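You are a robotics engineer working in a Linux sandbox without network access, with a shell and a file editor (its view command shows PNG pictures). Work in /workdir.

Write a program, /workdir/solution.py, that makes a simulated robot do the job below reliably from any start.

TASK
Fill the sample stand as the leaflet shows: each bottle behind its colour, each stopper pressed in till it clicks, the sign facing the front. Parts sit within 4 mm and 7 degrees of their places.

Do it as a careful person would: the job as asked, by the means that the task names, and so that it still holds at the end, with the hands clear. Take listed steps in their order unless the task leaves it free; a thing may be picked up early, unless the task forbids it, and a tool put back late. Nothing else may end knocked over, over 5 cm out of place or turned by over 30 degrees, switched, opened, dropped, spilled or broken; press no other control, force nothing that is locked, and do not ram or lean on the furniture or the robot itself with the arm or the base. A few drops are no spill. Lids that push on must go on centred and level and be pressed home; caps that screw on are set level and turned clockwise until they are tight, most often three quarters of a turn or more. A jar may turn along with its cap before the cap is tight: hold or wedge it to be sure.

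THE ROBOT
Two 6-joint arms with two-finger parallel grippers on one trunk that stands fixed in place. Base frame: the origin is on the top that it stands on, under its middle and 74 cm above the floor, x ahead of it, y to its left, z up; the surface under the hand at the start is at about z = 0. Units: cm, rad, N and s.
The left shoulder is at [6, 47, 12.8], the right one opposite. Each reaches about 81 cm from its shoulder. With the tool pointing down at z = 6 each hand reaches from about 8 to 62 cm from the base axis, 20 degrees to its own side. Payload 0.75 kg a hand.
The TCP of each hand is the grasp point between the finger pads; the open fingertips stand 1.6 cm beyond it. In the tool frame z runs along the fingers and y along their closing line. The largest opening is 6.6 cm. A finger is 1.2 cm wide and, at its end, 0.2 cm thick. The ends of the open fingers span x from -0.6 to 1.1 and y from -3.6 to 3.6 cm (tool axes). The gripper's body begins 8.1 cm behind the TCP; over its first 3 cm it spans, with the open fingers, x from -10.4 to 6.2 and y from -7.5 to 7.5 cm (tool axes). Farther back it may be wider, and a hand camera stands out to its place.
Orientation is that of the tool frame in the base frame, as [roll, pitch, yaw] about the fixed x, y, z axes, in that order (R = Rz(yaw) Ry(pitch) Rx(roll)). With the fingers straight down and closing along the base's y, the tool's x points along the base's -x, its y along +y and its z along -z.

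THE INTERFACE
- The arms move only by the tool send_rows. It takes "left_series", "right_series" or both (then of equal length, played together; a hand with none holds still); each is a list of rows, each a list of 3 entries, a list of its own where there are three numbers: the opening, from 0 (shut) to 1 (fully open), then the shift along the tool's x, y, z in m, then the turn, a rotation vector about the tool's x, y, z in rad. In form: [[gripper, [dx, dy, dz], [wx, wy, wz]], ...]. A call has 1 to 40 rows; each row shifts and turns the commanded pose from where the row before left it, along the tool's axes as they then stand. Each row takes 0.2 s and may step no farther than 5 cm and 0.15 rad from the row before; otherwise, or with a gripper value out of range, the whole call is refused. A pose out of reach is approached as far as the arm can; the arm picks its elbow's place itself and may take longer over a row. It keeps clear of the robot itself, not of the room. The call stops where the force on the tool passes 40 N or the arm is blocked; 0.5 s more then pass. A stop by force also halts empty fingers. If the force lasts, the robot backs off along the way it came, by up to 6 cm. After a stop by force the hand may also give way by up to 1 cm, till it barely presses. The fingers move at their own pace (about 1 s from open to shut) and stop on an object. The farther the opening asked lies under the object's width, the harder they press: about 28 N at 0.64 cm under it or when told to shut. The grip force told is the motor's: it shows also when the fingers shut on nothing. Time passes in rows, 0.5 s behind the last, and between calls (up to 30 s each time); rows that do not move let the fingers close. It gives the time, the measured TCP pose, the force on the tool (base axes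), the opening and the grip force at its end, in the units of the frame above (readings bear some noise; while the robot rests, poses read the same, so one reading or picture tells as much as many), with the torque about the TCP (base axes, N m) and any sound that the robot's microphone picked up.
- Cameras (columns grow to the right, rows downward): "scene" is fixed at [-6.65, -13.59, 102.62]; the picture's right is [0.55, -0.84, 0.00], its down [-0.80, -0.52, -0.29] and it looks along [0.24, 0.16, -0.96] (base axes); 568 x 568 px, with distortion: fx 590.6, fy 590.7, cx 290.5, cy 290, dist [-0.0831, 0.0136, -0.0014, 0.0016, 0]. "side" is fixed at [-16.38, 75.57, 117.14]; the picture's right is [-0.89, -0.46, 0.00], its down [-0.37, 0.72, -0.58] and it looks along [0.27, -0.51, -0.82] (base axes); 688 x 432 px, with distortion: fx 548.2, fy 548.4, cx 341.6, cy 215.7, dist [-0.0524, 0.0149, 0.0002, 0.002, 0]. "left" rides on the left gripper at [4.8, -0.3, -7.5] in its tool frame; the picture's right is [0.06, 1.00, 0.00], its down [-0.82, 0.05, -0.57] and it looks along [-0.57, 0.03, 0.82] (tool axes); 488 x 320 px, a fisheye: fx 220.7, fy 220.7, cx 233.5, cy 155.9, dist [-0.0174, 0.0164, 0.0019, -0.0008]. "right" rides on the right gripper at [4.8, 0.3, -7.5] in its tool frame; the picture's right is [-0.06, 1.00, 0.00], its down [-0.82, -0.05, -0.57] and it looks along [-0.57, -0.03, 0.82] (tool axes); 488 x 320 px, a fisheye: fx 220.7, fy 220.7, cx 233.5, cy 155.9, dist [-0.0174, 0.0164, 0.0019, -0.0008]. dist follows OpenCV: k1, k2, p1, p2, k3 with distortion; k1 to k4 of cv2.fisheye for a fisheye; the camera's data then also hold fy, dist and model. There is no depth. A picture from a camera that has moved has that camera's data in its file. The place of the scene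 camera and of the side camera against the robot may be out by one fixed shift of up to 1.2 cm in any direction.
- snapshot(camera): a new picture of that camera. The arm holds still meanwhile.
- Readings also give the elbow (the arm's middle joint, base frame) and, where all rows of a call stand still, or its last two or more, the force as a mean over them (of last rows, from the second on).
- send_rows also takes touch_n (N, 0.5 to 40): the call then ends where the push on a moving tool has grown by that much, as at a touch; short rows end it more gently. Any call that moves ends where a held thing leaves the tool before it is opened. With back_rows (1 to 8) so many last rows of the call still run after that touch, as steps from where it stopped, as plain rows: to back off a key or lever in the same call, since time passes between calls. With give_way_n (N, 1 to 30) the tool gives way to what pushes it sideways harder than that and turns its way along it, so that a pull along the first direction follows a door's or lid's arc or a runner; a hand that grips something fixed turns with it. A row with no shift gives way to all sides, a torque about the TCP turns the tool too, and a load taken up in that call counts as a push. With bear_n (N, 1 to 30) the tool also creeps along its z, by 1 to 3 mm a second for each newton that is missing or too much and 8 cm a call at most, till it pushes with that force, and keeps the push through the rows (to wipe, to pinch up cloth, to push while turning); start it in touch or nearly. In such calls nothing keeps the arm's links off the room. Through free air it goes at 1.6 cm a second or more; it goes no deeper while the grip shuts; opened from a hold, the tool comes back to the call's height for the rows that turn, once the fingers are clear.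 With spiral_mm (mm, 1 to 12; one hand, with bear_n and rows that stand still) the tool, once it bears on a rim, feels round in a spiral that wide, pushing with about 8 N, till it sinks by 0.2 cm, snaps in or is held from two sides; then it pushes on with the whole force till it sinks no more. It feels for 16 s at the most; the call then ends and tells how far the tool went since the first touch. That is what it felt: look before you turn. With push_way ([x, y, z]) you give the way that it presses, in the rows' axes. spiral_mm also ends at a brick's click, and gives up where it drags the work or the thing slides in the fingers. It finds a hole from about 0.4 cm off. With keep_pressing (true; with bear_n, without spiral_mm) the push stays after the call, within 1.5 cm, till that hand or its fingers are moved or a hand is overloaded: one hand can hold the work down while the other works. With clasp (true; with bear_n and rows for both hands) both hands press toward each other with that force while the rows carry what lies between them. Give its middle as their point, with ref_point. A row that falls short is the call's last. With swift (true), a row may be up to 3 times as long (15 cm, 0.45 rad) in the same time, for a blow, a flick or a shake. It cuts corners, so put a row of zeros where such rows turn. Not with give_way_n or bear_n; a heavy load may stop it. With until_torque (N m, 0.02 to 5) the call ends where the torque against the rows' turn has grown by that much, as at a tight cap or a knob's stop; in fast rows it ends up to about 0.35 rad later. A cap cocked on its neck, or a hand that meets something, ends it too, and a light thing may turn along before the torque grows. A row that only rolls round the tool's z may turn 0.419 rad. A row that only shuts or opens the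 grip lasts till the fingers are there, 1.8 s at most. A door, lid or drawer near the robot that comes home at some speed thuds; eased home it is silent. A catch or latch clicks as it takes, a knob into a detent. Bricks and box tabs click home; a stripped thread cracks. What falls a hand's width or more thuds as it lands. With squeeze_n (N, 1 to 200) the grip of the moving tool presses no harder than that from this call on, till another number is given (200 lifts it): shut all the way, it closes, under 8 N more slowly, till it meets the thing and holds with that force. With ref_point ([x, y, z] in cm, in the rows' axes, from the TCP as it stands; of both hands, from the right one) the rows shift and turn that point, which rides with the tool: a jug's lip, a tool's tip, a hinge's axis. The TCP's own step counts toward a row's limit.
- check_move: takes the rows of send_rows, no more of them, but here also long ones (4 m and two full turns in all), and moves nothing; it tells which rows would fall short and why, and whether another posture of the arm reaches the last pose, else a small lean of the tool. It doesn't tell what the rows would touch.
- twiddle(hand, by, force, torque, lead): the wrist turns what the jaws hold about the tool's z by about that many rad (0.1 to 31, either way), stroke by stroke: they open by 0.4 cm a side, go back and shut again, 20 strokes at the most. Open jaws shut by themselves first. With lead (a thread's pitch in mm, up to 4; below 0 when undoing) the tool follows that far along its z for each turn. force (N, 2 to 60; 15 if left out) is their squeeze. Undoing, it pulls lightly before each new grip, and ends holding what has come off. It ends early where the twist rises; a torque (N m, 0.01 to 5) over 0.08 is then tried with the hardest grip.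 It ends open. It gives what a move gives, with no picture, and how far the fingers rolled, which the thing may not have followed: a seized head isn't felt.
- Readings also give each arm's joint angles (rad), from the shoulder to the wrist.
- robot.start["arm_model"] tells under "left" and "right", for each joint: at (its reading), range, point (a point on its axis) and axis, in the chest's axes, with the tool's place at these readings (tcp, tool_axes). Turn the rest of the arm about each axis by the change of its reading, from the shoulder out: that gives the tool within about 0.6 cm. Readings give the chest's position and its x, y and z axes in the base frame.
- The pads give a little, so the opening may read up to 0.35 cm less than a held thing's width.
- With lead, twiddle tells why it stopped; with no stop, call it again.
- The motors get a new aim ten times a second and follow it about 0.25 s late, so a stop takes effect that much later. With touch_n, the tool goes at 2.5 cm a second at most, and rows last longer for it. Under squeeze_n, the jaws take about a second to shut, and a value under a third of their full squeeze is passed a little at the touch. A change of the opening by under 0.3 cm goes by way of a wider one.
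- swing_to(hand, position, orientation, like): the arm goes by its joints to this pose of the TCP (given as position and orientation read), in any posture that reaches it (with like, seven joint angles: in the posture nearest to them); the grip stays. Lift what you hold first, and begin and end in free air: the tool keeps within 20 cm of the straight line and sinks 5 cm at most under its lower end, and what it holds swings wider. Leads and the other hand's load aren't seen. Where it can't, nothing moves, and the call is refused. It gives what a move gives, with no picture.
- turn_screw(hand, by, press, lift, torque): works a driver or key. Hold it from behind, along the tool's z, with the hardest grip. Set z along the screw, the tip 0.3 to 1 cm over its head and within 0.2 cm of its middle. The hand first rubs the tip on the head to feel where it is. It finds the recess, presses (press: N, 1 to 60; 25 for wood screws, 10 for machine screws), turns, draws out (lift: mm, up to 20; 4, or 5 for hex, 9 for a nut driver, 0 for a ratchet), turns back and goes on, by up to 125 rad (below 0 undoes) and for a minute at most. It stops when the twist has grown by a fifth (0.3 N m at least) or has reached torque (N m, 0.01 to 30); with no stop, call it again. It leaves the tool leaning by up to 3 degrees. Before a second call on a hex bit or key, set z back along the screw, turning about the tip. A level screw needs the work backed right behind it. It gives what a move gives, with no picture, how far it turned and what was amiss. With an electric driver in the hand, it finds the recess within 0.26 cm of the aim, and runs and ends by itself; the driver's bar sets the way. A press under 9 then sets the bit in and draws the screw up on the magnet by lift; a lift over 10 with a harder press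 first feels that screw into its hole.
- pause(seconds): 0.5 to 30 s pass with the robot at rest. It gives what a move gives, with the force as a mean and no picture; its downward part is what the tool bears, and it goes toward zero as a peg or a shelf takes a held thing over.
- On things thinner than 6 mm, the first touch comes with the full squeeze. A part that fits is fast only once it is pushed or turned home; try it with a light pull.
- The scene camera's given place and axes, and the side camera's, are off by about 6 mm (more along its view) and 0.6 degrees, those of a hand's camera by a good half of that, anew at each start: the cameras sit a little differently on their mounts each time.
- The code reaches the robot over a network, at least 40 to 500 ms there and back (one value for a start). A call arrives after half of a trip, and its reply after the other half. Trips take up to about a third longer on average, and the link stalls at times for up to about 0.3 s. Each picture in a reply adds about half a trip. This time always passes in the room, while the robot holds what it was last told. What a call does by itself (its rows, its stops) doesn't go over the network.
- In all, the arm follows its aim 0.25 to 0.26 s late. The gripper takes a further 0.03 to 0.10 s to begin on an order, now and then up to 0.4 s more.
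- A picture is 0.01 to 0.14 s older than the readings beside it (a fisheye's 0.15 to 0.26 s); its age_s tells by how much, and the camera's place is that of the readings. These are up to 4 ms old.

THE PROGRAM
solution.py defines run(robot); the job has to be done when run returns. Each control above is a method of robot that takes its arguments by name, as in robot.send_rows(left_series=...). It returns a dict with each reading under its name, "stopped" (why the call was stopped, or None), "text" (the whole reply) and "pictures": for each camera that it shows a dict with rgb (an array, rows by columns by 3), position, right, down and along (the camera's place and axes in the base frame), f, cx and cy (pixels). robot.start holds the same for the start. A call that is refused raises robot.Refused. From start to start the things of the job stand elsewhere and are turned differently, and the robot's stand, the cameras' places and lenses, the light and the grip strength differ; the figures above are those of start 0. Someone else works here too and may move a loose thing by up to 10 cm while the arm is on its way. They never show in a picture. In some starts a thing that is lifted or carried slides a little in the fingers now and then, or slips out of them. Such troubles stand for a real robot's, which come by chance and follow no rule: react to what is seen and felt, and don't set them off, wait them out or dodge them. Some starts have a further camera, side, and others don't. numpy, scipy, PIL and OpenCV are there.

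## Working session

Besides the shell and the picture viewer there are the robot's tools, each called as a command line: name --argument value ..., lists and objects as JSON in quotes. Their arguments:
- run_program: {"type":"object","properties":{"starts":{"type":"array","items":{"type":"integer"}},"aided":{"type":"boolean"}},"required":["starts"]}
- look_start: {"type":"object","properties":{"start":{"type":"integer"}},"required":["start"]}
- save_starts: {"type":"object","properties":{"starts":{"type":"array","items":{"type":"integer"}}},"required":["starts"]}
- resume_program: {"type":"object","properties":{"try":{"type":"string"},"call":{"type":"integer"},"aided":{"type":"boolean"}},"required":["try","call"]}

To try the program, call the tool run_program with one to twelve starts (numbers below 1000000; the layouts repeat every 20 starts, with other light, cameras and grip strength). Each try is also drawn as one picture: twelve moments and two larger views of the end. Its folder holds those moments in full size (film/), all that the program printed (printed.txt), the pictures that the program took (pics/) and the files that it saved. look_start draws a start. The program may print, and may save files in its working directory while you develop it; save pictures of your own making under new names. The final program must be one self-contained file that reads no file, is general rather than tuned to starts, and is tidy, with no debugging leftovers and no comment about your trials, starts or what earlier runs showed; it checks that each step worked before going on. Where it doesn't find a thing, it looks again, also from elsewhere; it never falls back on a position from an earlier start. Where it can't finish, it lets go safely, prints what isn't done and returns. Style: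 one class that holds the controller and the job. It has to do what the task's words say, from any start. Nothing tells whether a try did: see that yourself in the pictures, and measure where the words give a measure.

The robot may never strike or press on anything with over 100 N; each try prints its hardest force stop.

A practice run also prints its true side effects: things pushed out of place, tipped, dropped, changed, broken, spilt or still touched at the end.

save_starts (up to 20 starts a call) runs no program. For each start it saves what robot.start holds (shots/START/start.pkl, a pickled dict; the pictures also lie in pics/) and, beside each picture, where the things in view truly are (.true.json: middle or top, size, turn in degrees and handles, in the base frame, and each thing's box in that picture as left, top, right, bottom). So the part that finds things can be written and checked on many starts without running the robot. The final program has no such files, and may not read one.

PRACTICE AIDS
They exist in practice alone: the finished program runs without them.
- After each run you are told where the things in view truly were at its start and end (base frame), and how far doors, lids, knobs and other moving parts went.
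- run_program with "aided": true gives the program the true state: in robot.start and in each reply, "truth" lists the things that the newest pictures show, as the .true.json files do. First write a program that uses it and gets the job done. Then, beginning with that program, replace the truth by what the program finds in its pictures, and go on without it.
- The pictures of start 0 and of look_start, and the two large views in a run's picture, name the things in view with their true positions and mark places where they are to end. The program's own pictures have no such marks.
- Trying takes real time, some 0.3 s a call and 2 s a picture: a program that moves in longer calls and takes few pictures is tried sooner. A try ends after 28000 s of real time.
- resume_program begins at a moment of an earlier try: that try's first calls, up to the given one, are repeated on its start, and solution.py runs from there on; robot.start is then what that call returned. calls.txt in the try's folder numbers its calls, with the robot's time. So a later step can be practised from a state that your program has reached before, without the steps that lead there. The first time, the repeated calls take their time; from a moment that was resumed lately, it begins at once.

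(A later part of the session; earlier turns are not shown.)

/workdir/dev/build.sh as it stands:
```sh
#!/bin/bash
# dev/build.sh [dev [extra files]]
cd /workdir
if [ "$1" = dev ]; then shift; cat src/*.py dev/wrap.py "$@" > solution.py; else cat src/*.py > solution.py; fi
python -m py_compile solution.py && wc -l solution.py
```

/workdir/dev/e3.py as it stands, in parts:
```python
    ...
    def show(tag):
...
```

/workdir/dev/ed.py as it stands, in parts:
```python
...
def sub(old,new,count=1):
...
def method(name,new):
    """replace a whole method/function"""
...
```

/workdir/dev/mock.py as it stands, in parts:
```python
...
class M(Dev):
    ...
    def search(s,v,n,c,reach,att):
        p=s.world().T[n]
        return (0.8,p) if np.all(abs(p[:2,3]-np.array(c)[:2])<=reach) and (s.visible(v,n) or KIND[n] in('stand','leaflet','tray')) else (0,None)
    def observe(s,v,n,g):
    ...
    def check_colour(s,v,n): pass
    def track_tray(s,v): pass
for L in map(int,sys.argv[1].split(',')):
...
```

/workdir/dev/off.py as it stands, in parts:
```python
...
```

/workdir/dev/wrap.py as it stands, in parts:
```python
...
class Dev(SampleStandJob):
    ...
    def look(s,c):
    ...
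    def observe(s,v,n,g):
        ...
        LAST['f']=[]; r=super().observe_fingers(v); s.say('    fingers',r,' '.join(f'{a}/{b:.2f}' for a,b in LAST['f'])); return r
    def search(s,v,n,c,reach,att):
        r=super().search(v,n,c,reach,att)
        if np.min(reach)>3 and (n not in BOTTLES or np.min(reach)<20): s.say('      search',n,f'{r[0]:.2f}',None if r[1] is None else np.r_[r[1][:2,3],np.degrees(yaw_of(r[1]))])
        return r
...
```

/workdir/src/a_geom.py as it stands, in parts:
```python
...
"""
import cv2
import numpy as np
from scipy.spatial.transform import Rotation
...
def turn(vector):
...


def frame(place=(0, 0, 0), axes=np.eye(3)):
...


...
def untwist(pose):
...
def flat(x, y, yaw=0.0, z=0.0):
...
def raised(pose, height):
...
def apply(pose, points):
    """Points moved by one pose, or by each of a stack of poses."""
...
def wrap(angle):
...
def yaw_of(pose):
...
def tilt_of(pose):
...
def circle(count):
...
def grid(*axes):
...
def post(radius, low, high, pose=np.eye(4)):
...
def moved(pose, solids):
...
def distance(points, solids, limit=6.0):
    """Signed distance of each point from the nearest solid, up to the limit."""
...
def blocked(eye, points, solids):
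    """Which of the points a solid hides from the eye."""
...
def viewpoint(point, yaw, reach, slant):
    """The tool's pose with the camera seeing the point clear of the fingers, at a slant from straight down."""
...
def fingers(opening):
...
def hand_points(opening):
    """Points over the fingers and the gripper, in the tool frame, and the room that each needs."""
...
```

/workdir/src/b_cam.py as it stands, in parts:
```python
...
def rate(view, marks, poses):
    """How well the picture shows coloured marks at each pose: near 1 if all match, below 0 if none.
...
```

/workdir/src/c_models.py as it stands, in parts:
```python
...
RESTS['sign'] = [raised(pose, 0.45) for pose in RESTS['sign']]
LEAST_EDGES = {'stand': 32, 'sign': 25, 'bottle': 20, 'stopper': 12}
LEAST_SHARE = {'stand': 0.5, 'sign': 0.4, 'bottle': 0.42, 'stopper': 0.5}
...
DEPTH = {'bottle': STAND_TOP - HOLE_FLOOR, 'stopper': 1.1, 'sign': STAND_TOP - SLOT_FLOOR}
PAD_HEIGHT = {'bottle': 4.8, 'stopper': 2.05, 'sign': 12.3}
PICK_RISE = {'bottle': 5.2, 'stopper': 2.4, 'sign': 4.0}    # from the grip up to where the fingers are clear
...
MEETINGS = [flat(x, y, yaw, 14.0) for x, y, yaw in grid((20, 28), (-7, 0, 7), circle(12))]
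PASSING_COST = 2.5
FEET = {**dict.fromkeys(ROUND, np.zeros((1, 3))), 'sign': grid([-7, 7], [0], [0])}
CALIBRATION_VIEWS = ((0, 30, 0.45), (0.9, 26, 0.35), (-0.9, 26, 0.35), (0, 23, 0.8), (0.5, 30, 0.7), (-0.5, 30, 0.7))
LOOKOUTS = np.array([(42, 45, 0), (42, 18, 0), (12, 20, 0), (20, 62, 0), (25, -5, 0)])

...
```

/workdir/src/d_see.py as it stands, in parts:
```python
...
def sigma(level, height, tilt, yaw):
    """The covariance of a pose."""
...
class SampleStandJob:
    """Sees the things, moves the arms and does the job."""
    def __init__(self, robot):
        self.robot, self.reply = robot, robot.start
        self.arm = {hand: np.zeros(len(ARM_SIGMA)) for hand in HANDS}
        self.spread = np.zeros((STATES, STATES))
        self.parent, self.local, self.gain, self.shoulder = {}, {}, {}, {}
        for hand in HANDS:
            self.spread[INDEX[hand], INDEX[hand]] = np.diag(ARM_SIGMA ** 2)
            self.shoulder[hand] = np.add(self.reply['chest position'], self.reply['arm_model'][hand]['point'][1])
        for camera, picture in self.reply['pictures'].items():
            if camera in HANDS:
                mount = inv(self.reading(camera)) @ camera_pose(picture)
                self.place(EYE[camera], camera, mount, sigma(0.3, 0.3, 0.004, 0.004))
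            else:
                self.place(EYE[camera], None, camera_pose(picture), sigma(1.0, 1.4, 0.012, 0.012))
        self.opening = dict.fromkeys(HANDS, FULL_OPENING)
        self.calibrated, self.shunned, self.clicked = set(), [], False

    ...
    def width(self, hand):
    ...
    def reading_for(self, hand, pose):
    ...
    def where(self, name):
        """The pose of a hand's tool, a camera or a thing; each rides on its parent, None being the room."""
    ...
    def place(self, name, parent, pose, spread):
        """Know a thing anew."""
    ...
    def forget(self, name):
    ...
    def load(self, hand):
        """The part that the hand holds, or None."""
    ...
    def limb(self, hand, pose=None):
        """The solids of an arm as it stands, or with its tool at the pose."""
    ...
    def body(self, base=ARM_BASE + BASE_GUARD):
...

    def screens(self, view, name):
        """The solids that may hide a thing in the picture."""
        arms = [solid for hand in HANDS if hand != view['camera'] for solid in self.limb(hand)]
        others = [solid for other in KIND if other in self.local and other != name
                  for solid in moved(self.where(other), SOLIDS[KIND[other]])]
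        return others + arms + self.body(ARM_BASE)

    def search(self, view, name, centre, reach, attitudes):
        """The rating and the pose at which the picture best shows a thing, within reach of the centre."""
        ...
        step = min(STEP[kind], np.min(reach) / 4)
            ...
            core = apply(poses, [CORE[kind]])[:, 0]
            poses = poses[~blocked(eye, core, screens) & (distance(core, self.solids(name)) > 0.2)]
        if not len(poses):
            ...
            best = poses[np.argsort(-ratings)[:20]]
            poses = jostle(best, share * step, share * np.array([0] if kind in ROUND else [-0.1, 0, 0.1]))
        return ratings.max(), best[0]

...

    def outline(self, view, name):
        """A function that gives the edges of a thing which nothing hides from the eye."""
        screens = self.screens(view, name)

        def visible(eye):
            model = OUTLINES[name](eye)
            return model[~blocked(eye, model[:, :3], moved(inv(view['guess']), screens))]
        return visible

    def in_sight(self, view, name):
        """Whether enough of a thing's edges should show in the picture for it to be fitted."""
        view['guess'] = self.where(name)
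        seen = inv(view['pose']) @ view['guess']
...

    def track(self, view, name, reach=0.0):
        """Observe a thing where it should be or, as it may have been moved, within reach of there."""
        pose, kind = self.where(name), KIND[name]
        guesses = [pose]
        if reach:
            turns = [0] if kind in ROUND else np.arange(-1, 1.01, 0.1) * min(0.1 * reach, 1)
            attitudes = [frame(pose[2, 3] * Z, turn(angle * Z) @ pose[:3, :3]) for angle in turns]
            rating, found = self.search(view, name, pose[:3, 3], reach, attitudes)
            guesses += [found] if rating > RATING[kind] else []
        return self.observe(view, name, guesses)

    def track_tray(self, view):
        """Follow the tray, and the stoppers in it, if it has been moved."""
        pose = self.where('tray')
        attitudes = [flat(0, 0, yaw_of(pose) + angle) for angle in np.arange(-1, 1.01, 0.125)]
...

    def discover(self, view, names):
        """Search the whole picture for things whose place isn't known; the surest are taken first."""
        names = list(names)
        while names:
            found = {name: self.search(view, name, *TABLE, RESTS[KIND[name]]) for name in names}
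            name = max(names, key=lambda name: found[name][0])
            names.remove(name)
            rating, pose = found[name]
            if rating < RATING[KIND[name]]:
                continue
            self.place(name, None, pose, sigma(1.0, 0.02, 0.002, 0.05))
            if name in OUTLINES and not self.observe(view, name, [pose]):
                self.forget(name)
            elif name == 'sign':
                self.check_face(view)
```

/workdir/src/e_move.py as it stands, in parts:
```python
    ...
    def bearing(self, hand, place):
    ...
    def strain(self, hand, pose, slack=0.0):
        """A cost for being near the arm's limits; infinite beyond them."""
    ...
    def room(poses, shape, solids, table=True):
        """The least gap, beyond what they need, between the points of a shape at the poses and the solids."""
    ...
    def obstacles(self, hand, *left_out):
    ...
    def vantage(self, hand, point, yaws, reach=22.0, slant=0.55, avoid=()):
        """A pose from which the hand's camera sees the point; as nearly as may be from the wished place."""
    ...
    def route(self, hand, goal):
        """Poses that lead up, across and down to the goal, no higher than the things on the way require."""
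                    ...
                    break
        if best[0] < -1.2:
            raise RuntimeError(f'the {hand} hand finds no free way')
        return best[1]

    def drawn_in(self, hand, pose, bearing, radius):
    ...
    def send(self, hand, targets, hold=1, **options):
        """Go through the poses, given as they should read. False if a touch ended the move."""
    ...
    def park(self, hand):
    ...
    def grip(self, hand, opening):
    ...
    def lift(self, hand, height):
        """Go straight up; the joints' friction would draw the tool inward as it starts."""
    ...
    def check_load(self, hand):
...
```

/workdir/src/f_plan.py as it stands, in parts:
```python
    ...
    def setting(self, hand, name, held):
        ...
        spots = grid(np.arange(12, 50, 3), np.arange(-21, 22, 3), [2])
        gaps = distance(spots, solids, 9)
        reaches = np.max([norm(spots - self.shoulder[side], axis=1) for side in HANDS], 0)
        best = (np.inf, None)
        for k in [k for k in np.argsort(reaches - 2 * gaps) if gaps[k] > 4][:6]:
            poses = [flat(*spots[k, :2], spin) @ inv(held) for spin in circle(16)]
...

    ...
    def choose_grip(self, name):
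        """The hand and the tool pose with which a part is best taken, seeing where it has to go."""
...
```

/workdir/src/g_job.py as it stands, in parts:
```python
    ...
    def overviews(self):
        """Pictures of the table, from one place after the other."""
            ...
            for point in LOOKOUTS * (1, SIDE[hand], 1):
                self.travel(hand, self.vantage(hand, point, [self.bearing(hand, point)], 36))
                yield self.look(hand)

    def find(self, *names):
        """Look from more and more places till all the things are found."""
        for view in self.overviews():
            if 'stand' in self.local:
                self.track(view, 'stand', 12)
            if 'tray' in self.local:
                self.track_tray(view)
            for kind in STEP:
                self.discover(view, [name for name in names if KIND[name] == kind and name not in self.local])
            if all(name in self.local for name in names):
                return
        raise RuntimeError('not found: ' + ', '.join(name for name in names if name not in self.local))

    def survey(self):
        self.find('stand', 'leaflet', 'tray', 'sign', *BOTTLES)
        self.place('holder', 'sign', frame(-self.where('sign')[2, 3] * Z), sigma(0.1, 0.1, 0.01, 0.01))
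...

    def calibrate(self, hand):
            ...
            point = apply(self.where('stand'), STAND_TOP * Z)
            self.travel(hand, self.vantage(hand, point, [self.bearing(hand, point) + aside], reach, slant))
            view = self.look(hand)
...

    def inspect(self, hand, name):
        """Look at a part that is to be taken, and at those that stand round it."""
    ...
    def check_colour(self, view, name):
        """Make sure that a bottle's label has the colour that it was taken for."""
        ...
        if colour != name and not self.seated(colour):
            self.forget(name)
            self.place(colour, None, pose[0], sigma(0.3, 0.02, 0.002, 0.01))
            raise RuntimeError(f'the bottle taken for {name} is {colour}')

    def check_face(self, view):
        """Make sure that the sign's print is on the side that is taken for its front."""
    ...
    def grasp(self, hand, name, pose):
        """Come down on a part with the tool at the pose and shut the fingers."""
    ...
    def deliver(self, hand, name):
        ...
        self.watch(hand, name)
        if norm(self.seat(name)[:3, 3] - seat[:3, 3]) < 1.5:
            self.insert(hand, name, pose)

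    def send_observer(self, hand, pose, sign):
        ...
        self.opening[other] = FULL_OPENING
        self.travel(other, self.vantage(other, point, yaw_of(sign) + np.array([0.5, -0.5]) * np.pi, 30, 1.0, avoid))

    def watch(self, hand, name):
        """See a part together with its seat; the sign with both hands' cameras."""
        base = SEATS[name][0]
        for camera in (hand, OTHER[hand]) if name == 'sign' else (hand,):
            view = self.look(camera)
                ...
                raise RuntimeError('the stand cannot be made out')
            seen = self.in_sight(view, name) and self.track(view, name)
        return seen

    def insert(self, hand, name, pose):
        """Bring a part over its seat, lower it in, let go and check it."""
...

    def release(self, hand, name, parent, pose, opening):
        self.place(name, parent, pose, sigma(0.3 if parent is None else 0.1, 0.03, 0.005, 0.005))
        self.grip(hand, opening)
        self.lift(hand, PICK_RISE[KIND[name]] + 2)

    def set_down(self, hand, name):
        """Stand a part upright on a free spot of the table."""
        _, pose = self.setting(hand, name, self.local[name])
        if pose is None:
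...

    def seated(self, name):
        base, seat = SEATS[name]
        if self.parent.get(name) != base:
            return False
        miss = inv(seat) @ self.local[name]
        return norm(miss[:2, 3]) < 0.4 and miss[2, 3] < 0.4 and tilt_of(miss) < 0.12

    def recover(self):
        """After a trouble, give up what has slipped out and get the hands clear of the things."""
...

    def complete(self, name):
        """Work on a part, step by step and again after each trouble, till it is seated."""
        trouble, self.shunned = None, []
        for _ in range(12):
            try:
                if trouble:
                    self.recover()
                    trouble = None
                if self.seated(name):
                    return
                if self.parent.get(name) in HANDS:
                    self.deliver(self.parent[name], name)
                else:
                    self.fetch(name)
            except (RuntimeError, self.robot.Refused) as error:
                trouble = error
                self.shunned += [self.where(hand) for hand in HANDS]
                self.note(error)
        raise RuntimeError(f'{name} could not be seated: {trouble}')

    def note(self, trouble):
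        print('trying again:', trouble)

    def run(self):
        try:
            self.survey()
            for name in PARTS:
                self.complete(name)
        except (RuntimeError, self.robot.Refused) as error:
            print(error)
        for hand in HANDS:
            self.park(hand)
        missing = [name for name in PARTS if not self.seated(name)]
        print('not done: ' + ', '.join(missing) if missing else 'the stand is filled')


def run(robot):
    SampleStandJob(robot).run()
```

resume_program --try "012_start25" --call 360 --aided true

```text
start 25: the program ran to its end; ended at 862 s after 10 calls; force stops 0; side effects: none; picture: runs/015_start25/film.png
truly, at the start (base frame, cm): sample stand middle [28.6, 6.7, 2.0], turned -4.0 degrees; root bottle middle [40.0, 55.5, 4.1], turned 34.0 degrees; ginger bottle middle [28.9, 53.3, 4.1], turned -16.0 degrees; turmeric bottle middle [36.9, 28.5, 4.1], turned -28.0 degrees; galangal bottle middle [20.3, 41.3, 4.1], turned 31.0 degrees; cinnamon bottle middle [19.7, 28.6, 4.1], turned -6.0 degrees; clove bottle middle [52.5, 36.3, 4.1], turned 13.0 degrees; market sign middle [47.0, -22.0, 7.7], turned -90.0 degrees; cork stopper middle [30.2, -16.5, 2.0], turned -90.0 degrees; cork stopper middle [35.8, -16.5, 2.0], turned -90.0 degrees; cork stopper middle [30.2, -22.0, 2.0], turned -90.0 degrees; cork stopper middle [35.8, -22.0, 2.0], turned -90.0 degrees; cork stopper middle [30.2, -27.5, 2.0], turned -90.0 degrees; cork stopper middle [35.8, -27.5, 2.0], turned -90.0 degrees; stand leaflet middle [64.6, 5.5, 13.3], turned -86.0 degrees
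truly, at the end (base frame, cm): sample stand middle [28.6, 6.7, 2.0], turned -4.0 degrees; root bottle middle [15.6, 7.0, 5.5], turned -68.0 degrees; ginger bottle middle [20.9, 6.7, 5.5], turned -53.0 degrees; turmeric bottle middle [26.1, 6.3, 5.5], turned -12.0 degrees; galangal bottle middle [31.2, 5.8, 5.5], turned 27.0 degrees; cinnamon bottle middle [36.4, 5.6, 5.5], turned 36.0 degrees; clove bottle middle [41.6, 5.1, 5.5], turned 26.0 degrees; market sign middle [29.0, 10.7, 9.2], turned -4.0 degrees; cork stopper middle [41.6, 5.1, 9.8], turned -33.0 degrees; cork stopper middle [36.4, 5.6, 9.8], turned -141.0 degrees; cork stopper middle [31.2, 5.8, 9.8], turned -109.0 degrees; cork stopper middle [26.1, 6.3, 9.8], turned -110.0 degrees; cork stopper middle [20.9, 6.7, 9.8], turned -110.0 degrees; cork stopper middle [15.6, 7.0, 9.8], turned -36.0 degrees; stand leaflet middle [64.6, 5.5, 13.3], turned -86.0 degrees
open [([29.0, 10.7, 9.2], 4, -4.0)]
wait [([29.0, 10.7, 9.2], 4, -4.0)]
[23.86, 10.58, 15.06]
lift [([29.0, 10.7, 9.2], 4, -4.0)]
[23.77, 10.51, 16.24]
lift [([29.0, 10.7, 9.2], 4, -4.0)]
[23.74, 10.6, 20.5]
lift [([29.0, 10.7, 9.2], 4, -4.0)]
```

```bash
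cd /workdir && cat > /tmp/e5.py <<'EOF'
exec(open('/workdir/dev/ed.py').read())
sub('import cv2\n','from itertools import islice\n\nimport cv2\n')
# --- vantage -> visit, with a check of the way
method('vantage','''
    def vantages(self, hand, point, yaws, reach, slant, avoid):
        """Poses from which the hand's camera sees the point, those nearest to the wished one first."""
        options = []
        for yaw, aside, steeper, farther in grid(yaws, wrap(circle(20)), (-0.2, 0, 0.2, 0.4, 0.6), (0, 5, 10, 16)):
            pose = viewpoint(point, yaw + aside, reach + farther, slant + steeper)
            cost = 2 * aside ** 2 + 6 * steeper ** 2 + 0.15 * farther
            options.append((cost + self.strain(hand, pose) if cost < 12 else np.inf, pose))
        shape, solids = hand_points(self.opening[hand]), self.obstacles(hand) + list(avoid)
        return (pose for cost, pose in sorted(options, key=lambda option: option[0])
                if cost < np.inf and self.room([pose], shape, solids) > (2 if hand in self.calibrated else 4))
''')
sub('''        if best[0] < -1.2:
            raise RuntimeError(f'the {hand} hand finds no free way')
        return best[1]
''','''        return best[1] if best[0] > -1.2 else None
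''')
method('travel','''
    def reach_any(self, hand, goals):
        """Go to the first of the goals to which there is a free way; False if there is none."""
        path = next(filter(None, (self.route(hand, goal) for goal in goals)), None)
        if path:
            self.send(hand, [self.reading_for(hand, raised(pose, 0.5)) for pose in path])
            self.check_load(hand)
        return bool(path)

    def travel(self, hand, goal):
        if not self.reach_any(hand, [goal]):
            raise RuntimeError(f'the {hand} hand finds no free way')

    def visit(self, hand, point, yaws, reach, slant=0.55, avoid=()):
        """Bring the hand's camera to where it sees the point; False if it can't get there."""
        return self.reach_any(hand, islice(self.vantages(hand, point, yaws, reach, slant, avoid), 0, 60, 2))
''')
sub('''                self.travel(hand, self.vantage(hand, point, [self.bearing(hand, point)], 36))
                yield self.look(hand)
''','''                if self.visit(hand, point, [self.bearing(hand, point)], 36):
                    yield self.look(hand)
''')
sub("self.travel(hand, self.vantage(hand, point, [self.bearing(hand, point) + aside], reach, slant))","self.visit(hand, point, [self.bearing(hand, point) + aside], reach, slant)")
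sub("self.travel(other, self.vantage(other, point, yaw_of(sign) + np.array([0.5, -0.5]) * np.pi, 30, 1.0, avoid))","self.visit(other, point, yaw_of(sign) + np.array([0.5, -0.5]) * np.pi, 30, 1.0, avoid)")
# --- finding
method('find','''
    def find(self, *names):
        """Look from more and more places till all the things are found."""
        missing = set(names)
        for view in self.overviews():
            if 'stand' in self.local and self.track(view, 'stand', 12):
                missing.discard('stand')
            self.follow(view, 'tray', 'leaflet')
            for kind in STEP:
                missing -= self.discover(view, [name for name in names if KIND[name] == kind and name not in self.local])
            if not missing:
                return
        raise RuntimeError('not found: ' + ', '.join(sorted(missing)))
''')
method('track_tray','''
    def follow(self, view, *names):
        """Follow things that are known by their colours alone, if they have been moved."""
        for name in [name for name in names if name in self.local]:
            pose = self.where(name)
            attitudes = [flat(0, 0, yaw_of(pose) + angle) for angle in np.arange(-1, 1.01, 0.125)]
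            rating, found = self.search(view, name, pose[:3, 3], 12, attitudes)
            if rating > max(RATING[name], rate(view, MARKS[name], pose[None])[0] + 0.15):
                self.place(name, None, found, sigma(0.5, 0.02, 0.002, 0.04))
''')
sub("self.track_tray(view)","self.follow(view, 'tray')")
method('discover','''
    def discover(self, view, names):
        """Search the whole picture for things whose place isn't known, the surest first; returns those found."""
        for rests in (RESTS, FALLEN) if self.calibrated else (RESTS,):
            left = [name for name in names if name not in self.local and KIND[name] in rests]
            while left:
                found = {name: self.search(view, name, *TABLE, rests[KIND[name]], self.decoys) for name in left}
                name = max(left, key=lambda name: found[name][0])
                left.remove(name)
                if found[name][0] > RATING[KIND[name]] and self.suppose(view, name, None, found[name][1]):
                    if name == 'sign':
                        self.check_face(view)
        return {name for name in names if name in self.local}

    def suppose(self, view, name, parent, pose):
        """Take a thing to be at the pose if the picture bears that out."""
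        self.place(name, parent, pose, sigma(1.0, 0.02, 0.002, 0.05))
        if name in OUTLINES and not self.observe(view, name, [self.where(name)]):
            self.forget(name)
        return name in self.local
''')
sub("def search(self, view, name, centre, reach, attitudes):","def search(self, view, name, centre, reach, attitudes, barred=()):")
sub("(distance(core, self.solids(name)) > 0.2)]","(distance(core, self.solids(name) + list(barred)) > 0.2)]")
sub("share * np.array([0] if kind in ROUND else [-0.1, 0, 0.1]))","share * np.array([0] if len(attitudes) == 1 else [-0.1, 0, 0.1]))")
sub("self.calibrated, self.shunned, self.clicked = set(), [], False","self.calibrated, self.shunned, self.decoys, self.clicked = set(), [], [], False")
sub("LEAST_EDGES = {","""LYING = {'bottle': frame((-4, 0, 1.72), turn(np.pi / 2 * Y)), 'stopper': frame((-1.3, 0, 0.6), turn(1.03 * Y))}
FALLEN = {kind: [flat(0, 0, yaw) @ pose for yaw in circle(20)] for kind, pose in LYING.items()}
LEAST_EDGES = {""")
method('track','''
    def track(self, view, name, reach=0.0):
        """Observe a thing where it should be or, as it may have been moved, within reach of there."""
        pose, kind, parent = self.where(name), KIND[name], self.parent[name]
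        guesses = [pose]
        if parent in HANDS:
            guesses += [self.where(parent) @ slide @ self.local[name] for slide in SLIDES]
        elif reach:
            turns = [0] if kind in ROUND and tilt_of(pose) < 0.3 else np.arange(-1, 1.01, 0.1) * min(0.2 * reach, 1)
            attitudes = [frame(pose[2, 3] * Z, turn(angle * Z) @ pose[:3, :3]) for angle in turns]
            rating, found = self.search(view, name, pose[:3, 3], reach, attitudes)
            guesses += [found] if rating > RATING[kind] else []
        return self.observe(view, name, guesses)
''')
sub("PASSING_COST = 2.5\n","""PASSING_COST = 2.5
SLIDES = [frame(PAD + (x, 0, z), turn(pitch * Y)) @ frame(-PAD)
          for x, z, pitch in ((0, 0.7, 0), (0, 1.4, 0), (0, -0.7, 0), (0.7, 0, 0), (-0.7, 0, 0), (0, 0, 0.2), (0, 0, -0.2))]
""")
# --- what rides on a thing hides it alike wherever it stands
method('solids','''
    def rides(self, name, *bases):
        """Whether a thing is one of the bases or rides on one."""
        return name in bases or name in KIND and self.rides(self.parent[name], *bases)

    def solids(self, *left_out):
        """The solids of all things that are known, but for the named ones and what rides on them."""
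        return [solid for name in KIND if name in self.local and not self.rides(name, *filter(None, left_out))
                for solid in moved(self.where(name), SOLIDS[KIND[name]])]
''')
method('screens','''
    def screens(self, view, name):
        """The solids that may hide a thing in the picture, but for those that ride on it."""
        arms = [solid for hand in HANDS if hand != view['camera'] for solid in self.limb(hand)]
        return self.solids(name) + arms + self.body(ARM_BASE)
''')
method('outline','''
    def outline(self, view, name):
        """A function that gives the edges of a thing which nothing hides from the eye."""
        screens = self.screens(view, name)
        riders = [solid for other in KIND if other in self.local and other != name and self.rides(other, name)
                  for solid in moved(inv(self.where(name)) @ self.where(other), SOLIDS[KIND[other]])]

        def visible(eye):
            model = OUTLINES[name](eye)
            return model[~blocked(eye, model[:, :3], moved(inv(view['guess']), screens) + riders)]
        return visible
''')
# --- the job
method('fetch','''
    def approach(self, hand, name, yaw):
        """A close picture of a part, from one side after the other; a part that isn't there is forgotten."""
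        self.park(OTHER[hand])
        self.opening[hand] = FULL_OPENING
        for aside, reach in ((0, 20), (0.9, 26), (-0.9, 32)):
            point = apply(self.where(name), CORE[KIND[name]])
            self.visit(hand, point, yaw + aside + np.array([0.8, -0.8] if name == 'sign' else [0]), reach)
            view = self.inspect(hand, name)
            if view:
                return view
        self.decoys.append(post(1.5, -2, 2, frame(point)))
        self.forget(name)
        raise RuntimeError(f'{name} is no longer where it was')

    def fetch(self, name):
        if name not in self.local:
            return self.find(name)
        hand, pose = self.choose_grip(name)
        view = self.approach(hand, name, yaw_of(pose))
        if self.seated(name):
            return
        if name in BOTTLES:
            self.check_colour(view, name)
        elif name == 'sign':
            self.check_face(view)
        chosen, pose = self.choose_grip(name)
        if chosen == hand:
            self.grasp(hand, name, pose)
            self.lift(hand, DEPTH[KIND[name]] + 3)
''')
sub('''        if norm(self.seat(name)[:3, 3] - seat[:3, 3]) < 1.5:
            self.insert(hand, name, pose)
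''','''        slid = untwist(inv(held) @ self.local[name])
        if norm(self.seat(name)[:3, 3] - seat[:3, 3]) < 1.5 and norm(slid[3:5]) < 0.15:
            self.insert(hand, name, pose)
''')
sub('''        """See a part together with its seat; the sign with both hands' cameras."""
        base = SEATS[name][0]
''','''        """See a part together with its seat, the sign with both hands' cameras; False if it doesn't show."""
        base, seen = SEATS[name][0], False
''')
sub("seen = self.in_sight(view, name) and self.track(view, name)","seen |= self.in_sight(view, name) and self.track(view, name)")
sub('''            self.forget(name)
            raise RuntimeError(f'{name} is not in its place')
''','''            self.approach(hand, name, yaw_of(pose))
''')
method('release','''
    def release(self, hand, name, parent, pose, opening):
        """Let go by a little at first, so that the part comes to rest between the fingers."""
        self.place(name, parent, pose, sigma(0.3 if parent is None else 0.1, 0.03, 0.005, 0.005))
        self.grip(hand, self.width(hand) + 0.35)
        self.grip(hand, opening)
        self.lift(hand, PICK_RISE[KIND[name]] + 2)
''')
method('seated','''
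    def seated(self, name):
        base, seat = SEATS[name]
        if self.parent.get(name) != base:
            return False
        miss, middle = inv(seat) @ self.local[name], MIDDLE[KIND[name]] * Z
        return norm(apply(miss, middle) - middle) < 0.33 and tilt_of(miss) < 0.1
''')
sub("PAD_HEIGHT = {","MIDDLE = {'bottle': 4.1, 'stopper': 1.3, 'sign': SIGN_HALF[2]}\nPAD_HEIGHT = {")
s=open('/workdir/src/g_job.py').read()
s=s[:s.index("    def complete(self, name):")]+'''    def complete(self, name):
        """Work on a part, step by step and again after each trouble, till it is seated."""
        self.shunned, self.decoys, troubled = [], [], False
        for _ in range(16):
            if self.seated(name) and not troubled or len(self.shunned) > 12:
                break
            if troubled:
                troubled = not self.attempt(self.recover)
            elif self.parent.get(name) in HANDS:
                troubled = not self.attempt(self.deliver, self.parent[name], name)
            else:
                troubled = not self.attempt(self.fetch, name)
        for hand in HANDS:
            if self.load(hand):
                self.attempt(self.set_down, hand, self.load(hand))

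    def attempt(self, step, *arguments):
        """Do a step; if it fails, say why and remember how the hands stood."""
        try:
            step(*arguments)
            return True
        except (RuntimeError, self.robot.Refused) as trouble:
            self.shunned += [self.where(hand) for hand in HANDS]
            self.note(trouble)
            return False

    def note(self, trouble):
        print('trouble:', trouble)

    def run(self):
        if self.attempt(self.survey) or self.attempt(self.recover) and self.attempt(self.survey):
            for name in PARTS:
                base = SEATS[name][0]
                if (base == 'stand' or self.seated(base)) and not any(map(self.load, HANDS)):
                    self.complete(name)
        for hand in HANDS:
            self.attempt(self.park, hand)
        missing = [name for name in PARTS if not self.seated(name)]
        print('not done: ' + ', '.join(missing) if missing else 'the stand is filled')


def run(robot):
    SampleStandJob(robot).run()
'''
open('/workdir/src/g_job.py','w').write(s)
sub("self.find('stand', 'leaflet', 'tray', 'sign', *BOTTLES)","self.find(*[name for name in ('stand', 'leaflet', 'tray', 'sign') + BOTTLES if name not in self.local])")
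sub('''        gaps = distance(spots, solids, 9)
''','''        gaps = distance(spots, solids, 14) - SOLIDS[KIND[name]][0][1][0]
''')
sub("np.argsort(reaches - 2 * gaps) if gaps[k] > 4][:6]","np.argsort(reaches - 2 * np.minimum(gaps, 7.5)) if gaps[k] > 2.5][:6]")
EOF
python /tmp/e5.py && sed -i 's/def search(s,v,n,c,reach,att):/def search(s,v,n,c,reach,att,*b):/; s/super().search(v,n,c,reach,att)/super().search(v,n,c,reach,att,*b)/' dev/wrap.py dev/mock.py && sed -i "s/def track_tray(s,v): pass/def follow(s,v,*n): pass/; s/return (0.8,p) if np.all/return (0.8,p) if abs(tilt_of(p)-tilt_of(att[0]))<0.3 and np.all/" dev/mock.py && (python dev/mock.py 18,0,1,2,3,4,5,6,7,8 > /tmp/m1.txt & python dev/mock.py 9,10,11,12,13,14,15,16,17,19 > /tmp/m2.txt; wait; cat /tmp/m1.txt /tmp/m2.txt)
```

```text
18 the stand is filled
   troubles 0 t 589 cpu 47 {} []
0 the stand is filled
   troubles 0 t 578 cpu 38 {} []
1 the stand is filled
   troubles 0 t 508 cpu 35 {} []
2 the stand is filled
   troubles 0 t 516 cpu 50 {} []
3 the stand is filled
   troubles 0 t 482 cpu 31 {} []
4 the stand is filled
   troubles 0 t 537 cpu 35 {} []
5 the stand is filled
   troubles 0 t 546 cpu 44 {} []
6 the stand is filled
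   troubles 0 t 532 cpu 32 {} []
7 the stand is filled
   troubles 0 t 594 cpu 46 {} []
8 the stand is filled
   troubles 0 t 544 cpu 45 {} []
9 the stand is filled
   troubles 0 t 590 cpu 39 {} []
10 the stand is filled
   troubles 0 t 676 cpu 62 {} []
11 the stand is filled
   troubles 0 t 480 cpu 33 {} []
12 the stand is filled
   troubles 0 t 632 cpu 65 {} []
13 the stand is filled
   troubles 0 t 552 cpu 40 {} []
14 the stand is filled
   troubles 0 t 581 cpu 38 {} []
15 the stand is filled
   troubles 0 t 699 cpu 50 {} []
16 the stand is filled
   troubles 0 t 545 cpu 47 {} []
17 the stand is filled
   troubles 0 t 589 cpu 41 {} []
19 the stand is filled
   troubles 0 t 513 cpu 36 {} []
```

```bash
cd /workdir && dev/build.sh dev
```

```text
1672 solution.py
```

run_program --starts '[40,41,42,43,44,46,47,48]' --aided true

```text
start 40: the program ran to its end; ended at 724 s after 348 calls; force stops 0; side effects: none; picture: runs/016_start40/film.png
truly, at the start (base frame, cm): sample stand middle [22.5, 5.5, 2.0], turned -115.0 degrees; root bottle middle [38.9, 39.2, 4.1], turned 3.0 degrees; ginger bottle middle [24.3, 48.9, 4.1], turned 22.0 degrees; turmeric bottle middle [28.4, 29.1, 4.1], turned -13.0 degrees; galangal bottle middle [3.0, 29.1, 4.1], turned -30.0 degrees; cinnamon bottle middle [12.3, 27.1, 4.1], turned -13.0 degrees; clove bottle middle [36.7, 32.4, 4.1], turned 65.0 degrees; market sign middle [32.0, -27.0, 7.7], turned -90.0 degrees; cork stopper middle [15.2, -21.5, 2.0], turned -90.0 degrees; cork stopper middle [20.8, -21.5, 2.0], turned -90.0 degrees; cork stopper middle [15.2, -27.0, 2.0], turned -90.0 degrees; cork stopper middle [20.8, -27.0, 2.0], turned -90.0 degrees; cork stopper middle [15.2, -32.5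, 2.0], turned -90.0 degrees; cork stopper middle [20.8, -32.5, 2.0], turned -90.0 degrees; stand leaflet middle [52.1, 3.3, 13.3], turned -88.0 degrees
truly, at the end (base frame, cm): sample stand middle [22.5, 5.5, 2.0], turned -115.0 degrees; root bottle middle [27.4, 17.5, 5.5], turned -81.0 degrees; ginger bottle middle [25.3, 12.7, 5.5], turned -77.0 degrees; turmeric bottle middle [23.1, 8.1, 5.5], turned -67.0 degrees; galangal bottle middle [21.0, 3.4, 5.5], turned -25.0 degrees; cinnamon bottle middle [18.7, -1.3, 5.5], turned -52.0 degrees; clove bottle middle [16.6, -6.0, 5.5], turned -15.0 degrees; market sign middle [25.9, 4.0, 9.3], turned -115.0 degrees; cork stopper middle [16.6, -6.0, 9.8], turned -86.0 degrees; cork stopper middle [18.7, -1.3, 9.8], turned -71.0 degrees; cork stopper middle [21.0, 3.4, 9.8], turned -86.0 degrees; cork stopper middle [23.1, 8.1, 9.8], turned -87.0 degrees; cork stopper middle [25.3, 12.7, 9.8], turned 95.0 degrees; cork stopper middle [27.4, 17.5, 9.8], turned -83.0 degrees
the stand is filled
troubles 0 pics 90 calls 349 real 996 cpu 51

start 41: the program ran to its end; ended at 702 s after 334 calls; force stops 0; side effects: none; picture: runs/016_start41/film.png
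truly, at the start (base frame, cm): sample stand middle [29.7, 1.1, 2.0], turned -96.0 degrees; root bottle middle [38.4, 45.9, 4.1], turned -26.0 degrees; ginger bottle middle [23.7, 48.6, 4.1], turned -9.0 degrees; turmeric bottle middle [28.4, 23.4, 4.1], turned -7.0 degrees; galangal bottle middle [14.6, 34.5, 4.1], turned -17.0 degrees; cinnamon bottle middle [35.0, 26.8, 4.1], turned -34.0 degrees; clove bottle middle [31.6, 35.0, 4.1], turned 45.0 degrees; market sign middle [42.0, -27.0, 7.7], turned -90.0 degrees; cork stopper middle [25.2, -21.5, 2.0], turned -90.0 degrees; cork stopper middle [30.8, -21.5, 2.0], turned -90.0 degrees; cork stopper middle [25.2, -27.0, 2.0], turned -90.0 degrees; cork stopper middle [30.8, -27.0, 2.0], turned -90.0 degrees; cork stopper middle [25.2, -32.5, 2.0], turned -90.0 degrees; cork stopper middle [30.8, -32.5, 2.0], turned -90.0 degrees; stand leaflet middle [51.4, 19.5, 13.3], turned -96.0 degrees
truly, at the end (base frame, cm): sample stand middle [29.8, 0.8, 2.0], turned -96.0 degrees; root bottle middle [30.6, 13.9, 5.5], turned -77.0 degrees; ginger bottle middle [30.1, 8.6, 5.5], turned -138.0 degrees; turmeric bottle middle [29.5, 3.4, 5.5], turned -73.0 degrees; galangal bottle middle [28.9, -1.7, 5.5], turned 112.0 degrees; cinnamon bottle middle [28.5, -6.8, 5.5], turned -98.0 degrees; clove bottle middle [27.9, -11.9, 5.5], turned 130.0 degrees; market sign middle [33.4, 0.5, 9.3], turned -96.0 degrees; cork stopper middle [27.9, -11.9, 9.8], turned -82.0 degrees; cork stopper middle [28.5, -6.8, 9.8], turned -97.0 degrees; cork stopper middle [28.9, -1.7, 9.8], turned -66.0 degrees; cork stopper middle [29.5, 3.4, 9.8], turned -67.0 degrees; cork stopper middle [30.1, 8.6, 9.8], turned -127.0 degrees; cork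 stopper middle [30.6, 13.9, 9.8], turned -81.0 degrees
the stand is filled
troubles 0 pics 86 calls 335 real 1015 cpu 49

start 42: the program ran to its end; ended at 776 s after 342 calls; force stops 0; side effects: none; picture: runs/016_start42/film.png
truly, at the start (base frame, cm): sample stand middle [28.9, 1.0, 2.0], turned -5.0 degrees; root bottle middle [27.6, 46.4, 4.1], turned 3.0 degrees; ginger bottle middle [28.9, 39.0, 4.1], turned 9.0 degrees; turmeric bottle middle [29.0, 12.4, 4.1], turned 34.0 degrees; galangal bottle middle [21.3, 25.2, 4.1], turned -13.0 degrees; cinnamon bottle middle [41.3, 16.6, 4.1], turned -168.0 degrees; clove bottle middle [48.0, 34.2, 4.1], turned -9.0 degrees; market sign middle [47.0, -32.0, 7.7], turned -90.0 degrees; cork stopper middle [30.2, -26.5, 2.0], turned -90.0 degrees; cork stopper middle [35.8, -26.5, 2.0], turned -90.0 degrees; cork stopper middle [30.2, -32.0, 2.0], turned -90.0 degrees; cork stopper middle [35.8, -32.0, 2.0], turned -90.0 degrees; cork stopper middle [30.2, -37.5, 2.0], turned -90.0 degrees; cork stopper middle [35.8, -37.5, 2.0], turned -90.0 degrees; stand leaflet middle [64.3, -2.9, 13.3], turned -86.0 degrees
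truly, at the end (base frame, cm): sample stand middle [28.9, 1.0, 2.0], turned -5.0 degrees; root bottle middle [15.9, 1.6, 5.5], turned 43.0 degrees; ginger bottle middle [21.0, 1.1, 5.5], turned 5.0 degrees; turmeric bottle middle [26.3, 0.7, 5.5], turned 75.0 degrees; galangal bottle middle [31.5, 0.1, 5.5], turned 28.0 degrees; cinnamon bottle middle [36.7, -0.2, 5.5], turned -128.0 degrees; clove bottle middle [41.8, -0.6, 5.5], turned -12.0 degrees; market sign middle [29.2, 4.6, 9.3], turned -5.0 degrees; cork stopper middle [41.8, -0.6, 9.8], turned -79.0 degrees; cork stopper middle [36.7, -0.2, 9.8], turned -79.0 degrees; cork stopper middle [31.5, 0.1, 9.8], turned -94.0 degrees; cork stopper middle [26.3, 0.7, 9.8], turned -125.0 degrees; cork stopper middle [21.0, 1.1, 9.8], turned -79.0 degrees; cork stopper middle [15.9, 1.6, 9.8], turned -110.0 degrees
the stand is filled
troubles 1 pics 91 calls 343 real 1115 cpu 68

start 43: the program ran to its end; ended at 1486 s after 622 calls; force stops 0; side effects: none; picture: runs/016_start43/film.png
truly, at the start (base frame, cm): sample stand middle [30.7, 2.4, 2.0], turned 130.0 degrees; root bottle middle [38.9, 45.1, 4.1], turned -3.0 degrees; ginger bottle middle [26.1, 38.0, 4.1], turned -34.0 degrees; turmeric bottle middle [42.7, 27.5, 4.1], turned 0.0 degrees; galangal bottle middle [33.1, 38.1, 4.1], turned -22.0 degrees; cinnamon bottle middle [31.0, 26.4, 4.1], turned -19.0 degrees; clove bottle middle [40.2, 36.9, 4.1], turned 7.0 degrees; market sign middle [47.0, -32.0, 7.7], turned -90.0 degrees; cork stopper middle [30.2, -26.5, 2.0], turned -90.0 degrees; cork stopper middle [35.8, -26.5, 2.0], turned -90.0 degrees; cork stopper middle [30.2, -32.0, 2.0], turned -90.0 degrees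; cork stopper middle [35.8, -32.0, 2.0], turned -90.0 degrees; cork stopper middle [30.2, -37.5, 2.0], turned -90.0 degrees; cork stopper middle [35.8, -37.5, 2.0], turned -90.0 degrees; stand leaflet middle [58.7, 14.5, 13.3], turned -96.0 degrees
truly, at the end (base frame, cm): sample stand middle [30.6, 2.5, 2.0], turned 129.0 degrees; root bottle middle [45.8, -15.6, 1.7], turned -179.0 degrees; ginger bottle middle [36.0, -3.2, 5.5], turned -75.0 degrees; turmeric bottle middle [32.7, 0.8, 5.5], turned -35.0 degrees; galangal bottle middle [29.5, 4.9, 5.5], turned -72.0 degrees; cinnamon bottle middle [26.2, 8.9, 5.5], turned -38.0 degrees; clove bottle middle [22.8, 13.0, 5.5], turned -44.0 degrees; market sign middle [9.7, -15.4, 7.3], turned -112.0 degrees; cork stopper middle [22.8, 13.0, 9.8], turned 10.0 degrees; cork stopper middle [26.2, 8.9, 9.8], turned -20.0 degrees; cork stopper middle [29.5, 4.9, 9.8], turned -5.0 degrees; cork stopper middle [32.7, 0.8, 9.8], turned -5.0 degrees; cork stopper middle [36.0, -3.2, 9.8], turned -36.0 degrees; cork stopper middle [12.7, -0.4, 1.3], turned -26.0 degrees
not done: stopper 1, sign
troubles 21 pics 145 calls 623 real 2173 cpu 50

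start 44: the program ran to its end; ended at 784 s after 345 calls; force stops 0; side effects: none; picture: runs/016_start44/film.png
truly, at the start (base frame, cm): sample stand middle [37.1, -1.3, 2.0], turned 48.0 degrees; root bottle middle [44.2, 41.0, 4.1], turned -178.0 degrees; ginger bottle middle [23.2, 39.5, 4.1], turned -7.0 degrees; turmeric bottle middle [49.5, 23.7, 4.1], turned -13.0 degrees; galangal bottle middle [17.4, 30.2, 4.1], turned -6.0 degrees; cinnamon bottle middle [29.5, 19.6, 4.1], turned 28.0 degrees; clove bottle middle [43.4, 34.7, 4.1], turned 32.0 degrees; market sign middle [47.0, -32.0, 7.7], turned -90.0 degrees; cork stopper middle [30.2, -26.5, 2.0], turned -90.0 degrees; cork stopper middle [35.8, -26.5, 2.0], turned -90.0 degrees; cork stopper middle [30.2, -32.0, 2.0], turned -90.0 degrees; cork stopper middle [35.8, -32.0, 2.0], turned -90.0 degrees; cork stopper middle [30.2, -37.5, 2.0], turned -90.0 degrees; cork stopper middle [35.8, -37.5, 2.0], turned -90.0 degrees; stand leaflet middle [64.4, 6.7, 13.3], turned -93.0 degrees
truly, at the end (base frame, cm): sample stand middle [37.2, -1.6, 2.0], turned 48.0 degrees; root bottle middle [28.9, -11.6, 5.5], turned 163.0 degrees; ginger bottle middle [32.5, -7.8, 5.5], turned 11.0 degrees; turmeric bottle middle [36.0, -3.9, 5.5], turned -54.0 degrees; galangal bottle middle [39.4, -0.1, 5.5], turned -30.0 degrees; cinnamon bottle middle [42.9, 3.8, 5.5], turned 13.0 degrees; clove bottle middle [46.5, 7.6, 5.5], turned -7.0 degrees; market sign middle [34.7, 0.9, 9.3], turned 48.0 degrees; cork stopper middle [46.5, 7.6, 9.8], turned -118.0 degrees; cork stopper middle [42.9, 3.8, 9.8], turned -42.0 degrees; cork stopper middle [39.4, -0.1, 9.8], turned -57.0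 degrees; cork stopper middle [36.0, -3.9, 9.8], turned -103.0 degrees; cork stopper middle [32.5, -7.8, 9.8], turned -58.0 degrees; cork stopper middle [28.9, -11.6, 9.8], turned -119.0 degrees
the stand is filled
troubles 0 pics 89 calls 346 real 1087 cpu 42

start 46: the program ran to its end; ended at 839 s after 358 calls; force stops 0; side effects: none; picture: runs/016_start46/film.png
truly, at the start (base frame, cm): sample stand middle [33.4, 2.4, 2.0], turned 48.0 degrees; root bottle middle [49.1, 42.9, 4.1], turned 80.0 degrees; ginger bottle middle [21.5, 41.5, 4.1], turned 3.0 degrees; turmeric bottle middle [40.5, 28.1, 4.1], turned 40.0 degrees; galangal bottle middle [24.5, 32.3, 4.1], turned -108.0 degrees; cinnamon bottle middle [33.9, 26.8, 4.1], turned -46.0 degrees; clove bottle middle [38.0, 35.7, 4.1], turned 175.0 degrees; market sign middle [47.0, -32.0, 7.7], turned -90.0 degrees; cork stopper middle [30.2, -26.5, 2.0], turned -90.0 degrees; cork stopper middle [35.8, -26.5, 2.0], turned -90.0 degrees; cork stopper middle [30.2, -32.0, 2.0], turned -90.0 degrees; cork stopper middle [35.8, -32.0, 2.0], turned -90.0 degrees; cork stopper middle [30.2, -37.5, 2.0], turned -90.0 degrees; cork stopper middle [35.8, -37.5, 2.0], turned -90.0 degrees; stand leaflet middle [64.1, 1.8, 13.3], turned -86.0 degrees
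truly, at the end (base frame, cm): sample stand middle [33.4, 2.3, 2.0], turned 48.0 degrees; root bottle middle [25.1, -7.7, 5.5], turned 8.0 degrees; ginger bottle middle [28.6, -3.9, 5.5], turned 125.0 degrees; turmeric bottle middle [32.2, 0.0, 5.5], turned -108.0 degrees; galangal bottle middle [35.5, 3.8, 5.5], turned 178.0 degrees; cinnamon bottle middle [39.1, 7.6, 5.5], turned -118.0 degrees; clove bottle middle [42.5, 11.5, 5.5], turned 88.0 degrees; market sign middle [30.6, 4.7, 9.3], turned 48.0 degrees; cork stopper middle [42.5, 11.5, 9.8], turned -133.0 degrees; cork stopper middle [39.1, 7.6, 9.8], turned -117.0 degrees; cork stopper middle [35.5, 3.8, 9.8], turned -88.0 degrees; cork stopper middle [32.2, 0.0, 9.8], turned -87.0 degrees; cork stopper middle [28.6, -3.9, 9.8], turned -41.0 degrees; cork stopper middle [25.1, -7.7, 9.8], turned -86.0 degrees
the stand is filled
troubles 0 pics 96 calls 359 real 1170 cpu 50

start 47: the program ran to its end; ended at 793 s after 362 calls; force stops 0; side effects: ss sign is still touched; picture: runs/016_start47/film.png
truly, at the start (base frame, cm): sample stand middle [27.3, 13.9, 2.0], turned -86.0 degrees; root bottle middle [41.3, 53.4, 4.1], turned 3.0 degrees; ginger bottle middle [15.8, 58.1, 4.1], turned -10.0 degrees; turmeric bottle middle [34.3, 38.7, 4.1], turned 0.0 degrees; galangal bottle middle [20.1, 35.3, 4.1], turned -19.0 degrees; cinnamon bottle middle [23.0, 44.0, 4.1], turned 2.0 degrees; clove bottle middle [30.8, 45.1, 4.1], turned -157.0 degrees; market sign middle [42.0, -17.0, 7.7], turned -90.0 degrees; cork stopper middle [25.2, -11.5, 2.0], turned -90.0 degrees; cork stopper middle [30.8, -11.5, 2.0], turned -90.0 degrees; cork stopper middle [25.2, -17.0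, 2.0], turned -90.0 degrees; cork stopper middle [30.8, -17.0, 2.0], turned -90.0 degrees; cork stopper middle [25.2, -22.5, 2.0], turned -90.0 degrees; cork stopper middle [30.8, -22.5, 2.0], turned -90.0 degrees; stand leaflet middle [53.9, 24.4, 13.3], turned -100.0 degrees
truly, at the end (base frame, cm): sample stand middle [27.3, 13.9, 2.0], turned -86.0 degrees; root bottle middle [25.8, 26.9, 5.5], turned -52.0 degrees; ginger bottle middle [26.2, 21.6, 5.5], turned -127.0 degrees; turmeric bottle middle [26.5, 16.4, 5.5], turned -57.0 degrees; galangal bottle middle [26.8, 11.2, 5.5], turned -59.0 degrees; cinnamon bottle middle [27.3, 6.1, 5.5], turned -54.0 degrees; clove bottle middle [27.7, 1.0, 5.5], turned 117.0 degrees; market sign middle [30.9, -45.1, 18.9], turned -179.0 degrees; cork stopper middle [27.7, 1.0, 9.8], turned -85.0 degrees; cork stopper middle [27.3, 6.1, 9.8], turned -69.0 degrees; cork stopper middle [26.8, 11.2, 9.8], turned -55.0 degrees; cork stopper middle [26.5, 16.4, 9.8], turned -55.0 degrees; cork stopper middle [26.2, 21.6, 9.8], turned -25.0 degrees; cork stopper middle [25.8, 26.9, 9.8], turned -24.0 degrees
not done: sign
troubles 9 pics 87 calls 363 real 1034 cpu 64

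start 48: the program ran to its end; ended at 801 s after 333 calls; force stops 0; side effects: none; picture: runs/016_start48/film.png
truly, at the start (base frame, cm): sample stand middle [25.8, 5.8, 2.0], turned -97.0 degrees; root bottle middle [37.4, 54.3, 4.1], turned 17.0 degrees; ginger bottle middle [25.5, 53.8, 4.1], turned -6.0 degrees; turmeric bottle middle [28.1, 37.7, 4.1], turned -6.0 degrees; galangal bottle middle [8.8, 33.4, 4.1], turned 40.0 degrees; cinnamon bottle middle [18.3, 35.8, 4.1], turned -11.0 degrees; clove bottle middle [22.7, 43.5, 4.1], turned -84.0 degrees; market sign middle [37.0, -22.0, 7.7], turned -90.0 degrees; cork stopper middle [20.2, -16.5, 2.0], turned -90.0 degrees; cork stopper middle [25.8, -16.5, 2.0], turned -90.0 degrees; cork stopper middle [20.2, -22.0, 2.0], turned -90.0 degrees; cork stopper middle [25.8, -22.0, 2.0], turned -90.0 degrees; cork stopper middle [20.2, -27.5, 2.0], turned -90.0 degrees; cork stopper middle [25.8, -27.5, 2.0], turned -90.0 degrees; stand leaflet middle [51.5, 23.4, 13.3], turned -83.0 degrees
truly, at the end (base frame, cm): sample stand middle [25.8, 5.7, 2.0], turned -97.0 degrees; root bottle middle [26.9, 18.7, 5.5], turned -45.0 degrees; ginger bottle middle [26.2, 13.5, 5.5], turned -94.0 degrees; turmeric bottle middle [25.6, 8.4, 5.5], turned -52.0 degrees; galangal bottle middle [25.0, 3.2, 5.5], turned -27.0 degrees; cinnamon bottle middle [24.2, -1.9, 5.5], turned 102.0 degrees; clove bottle middle [23.7, -7.1, 5.5], turned -60.0 degrees; market sign middle [29.4, 5.3, 9.3], turned -97.0 degrees; cork stopper middle [23.7, -7.1, 9.8], turned -98.0 degrees; cork stopper middle [24.2, -1.9, 9.8], turned -98.0 degrees; cork stopper middle [25.0, 3.2, 9.8], turned -82.0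 degrees; cork stopper middle [25.6, 8.4, 9.8], turned -97.0 degrees; cork stopper middle [26.2, 13.5, 9.8], turned -112.0 degrees; cork stopper middle [26.9, 18.7, 9.8], turned -80.0 degrees
the stand is filled
troubles 0 pics 86 calls 334 real 1057 cpu 53
```

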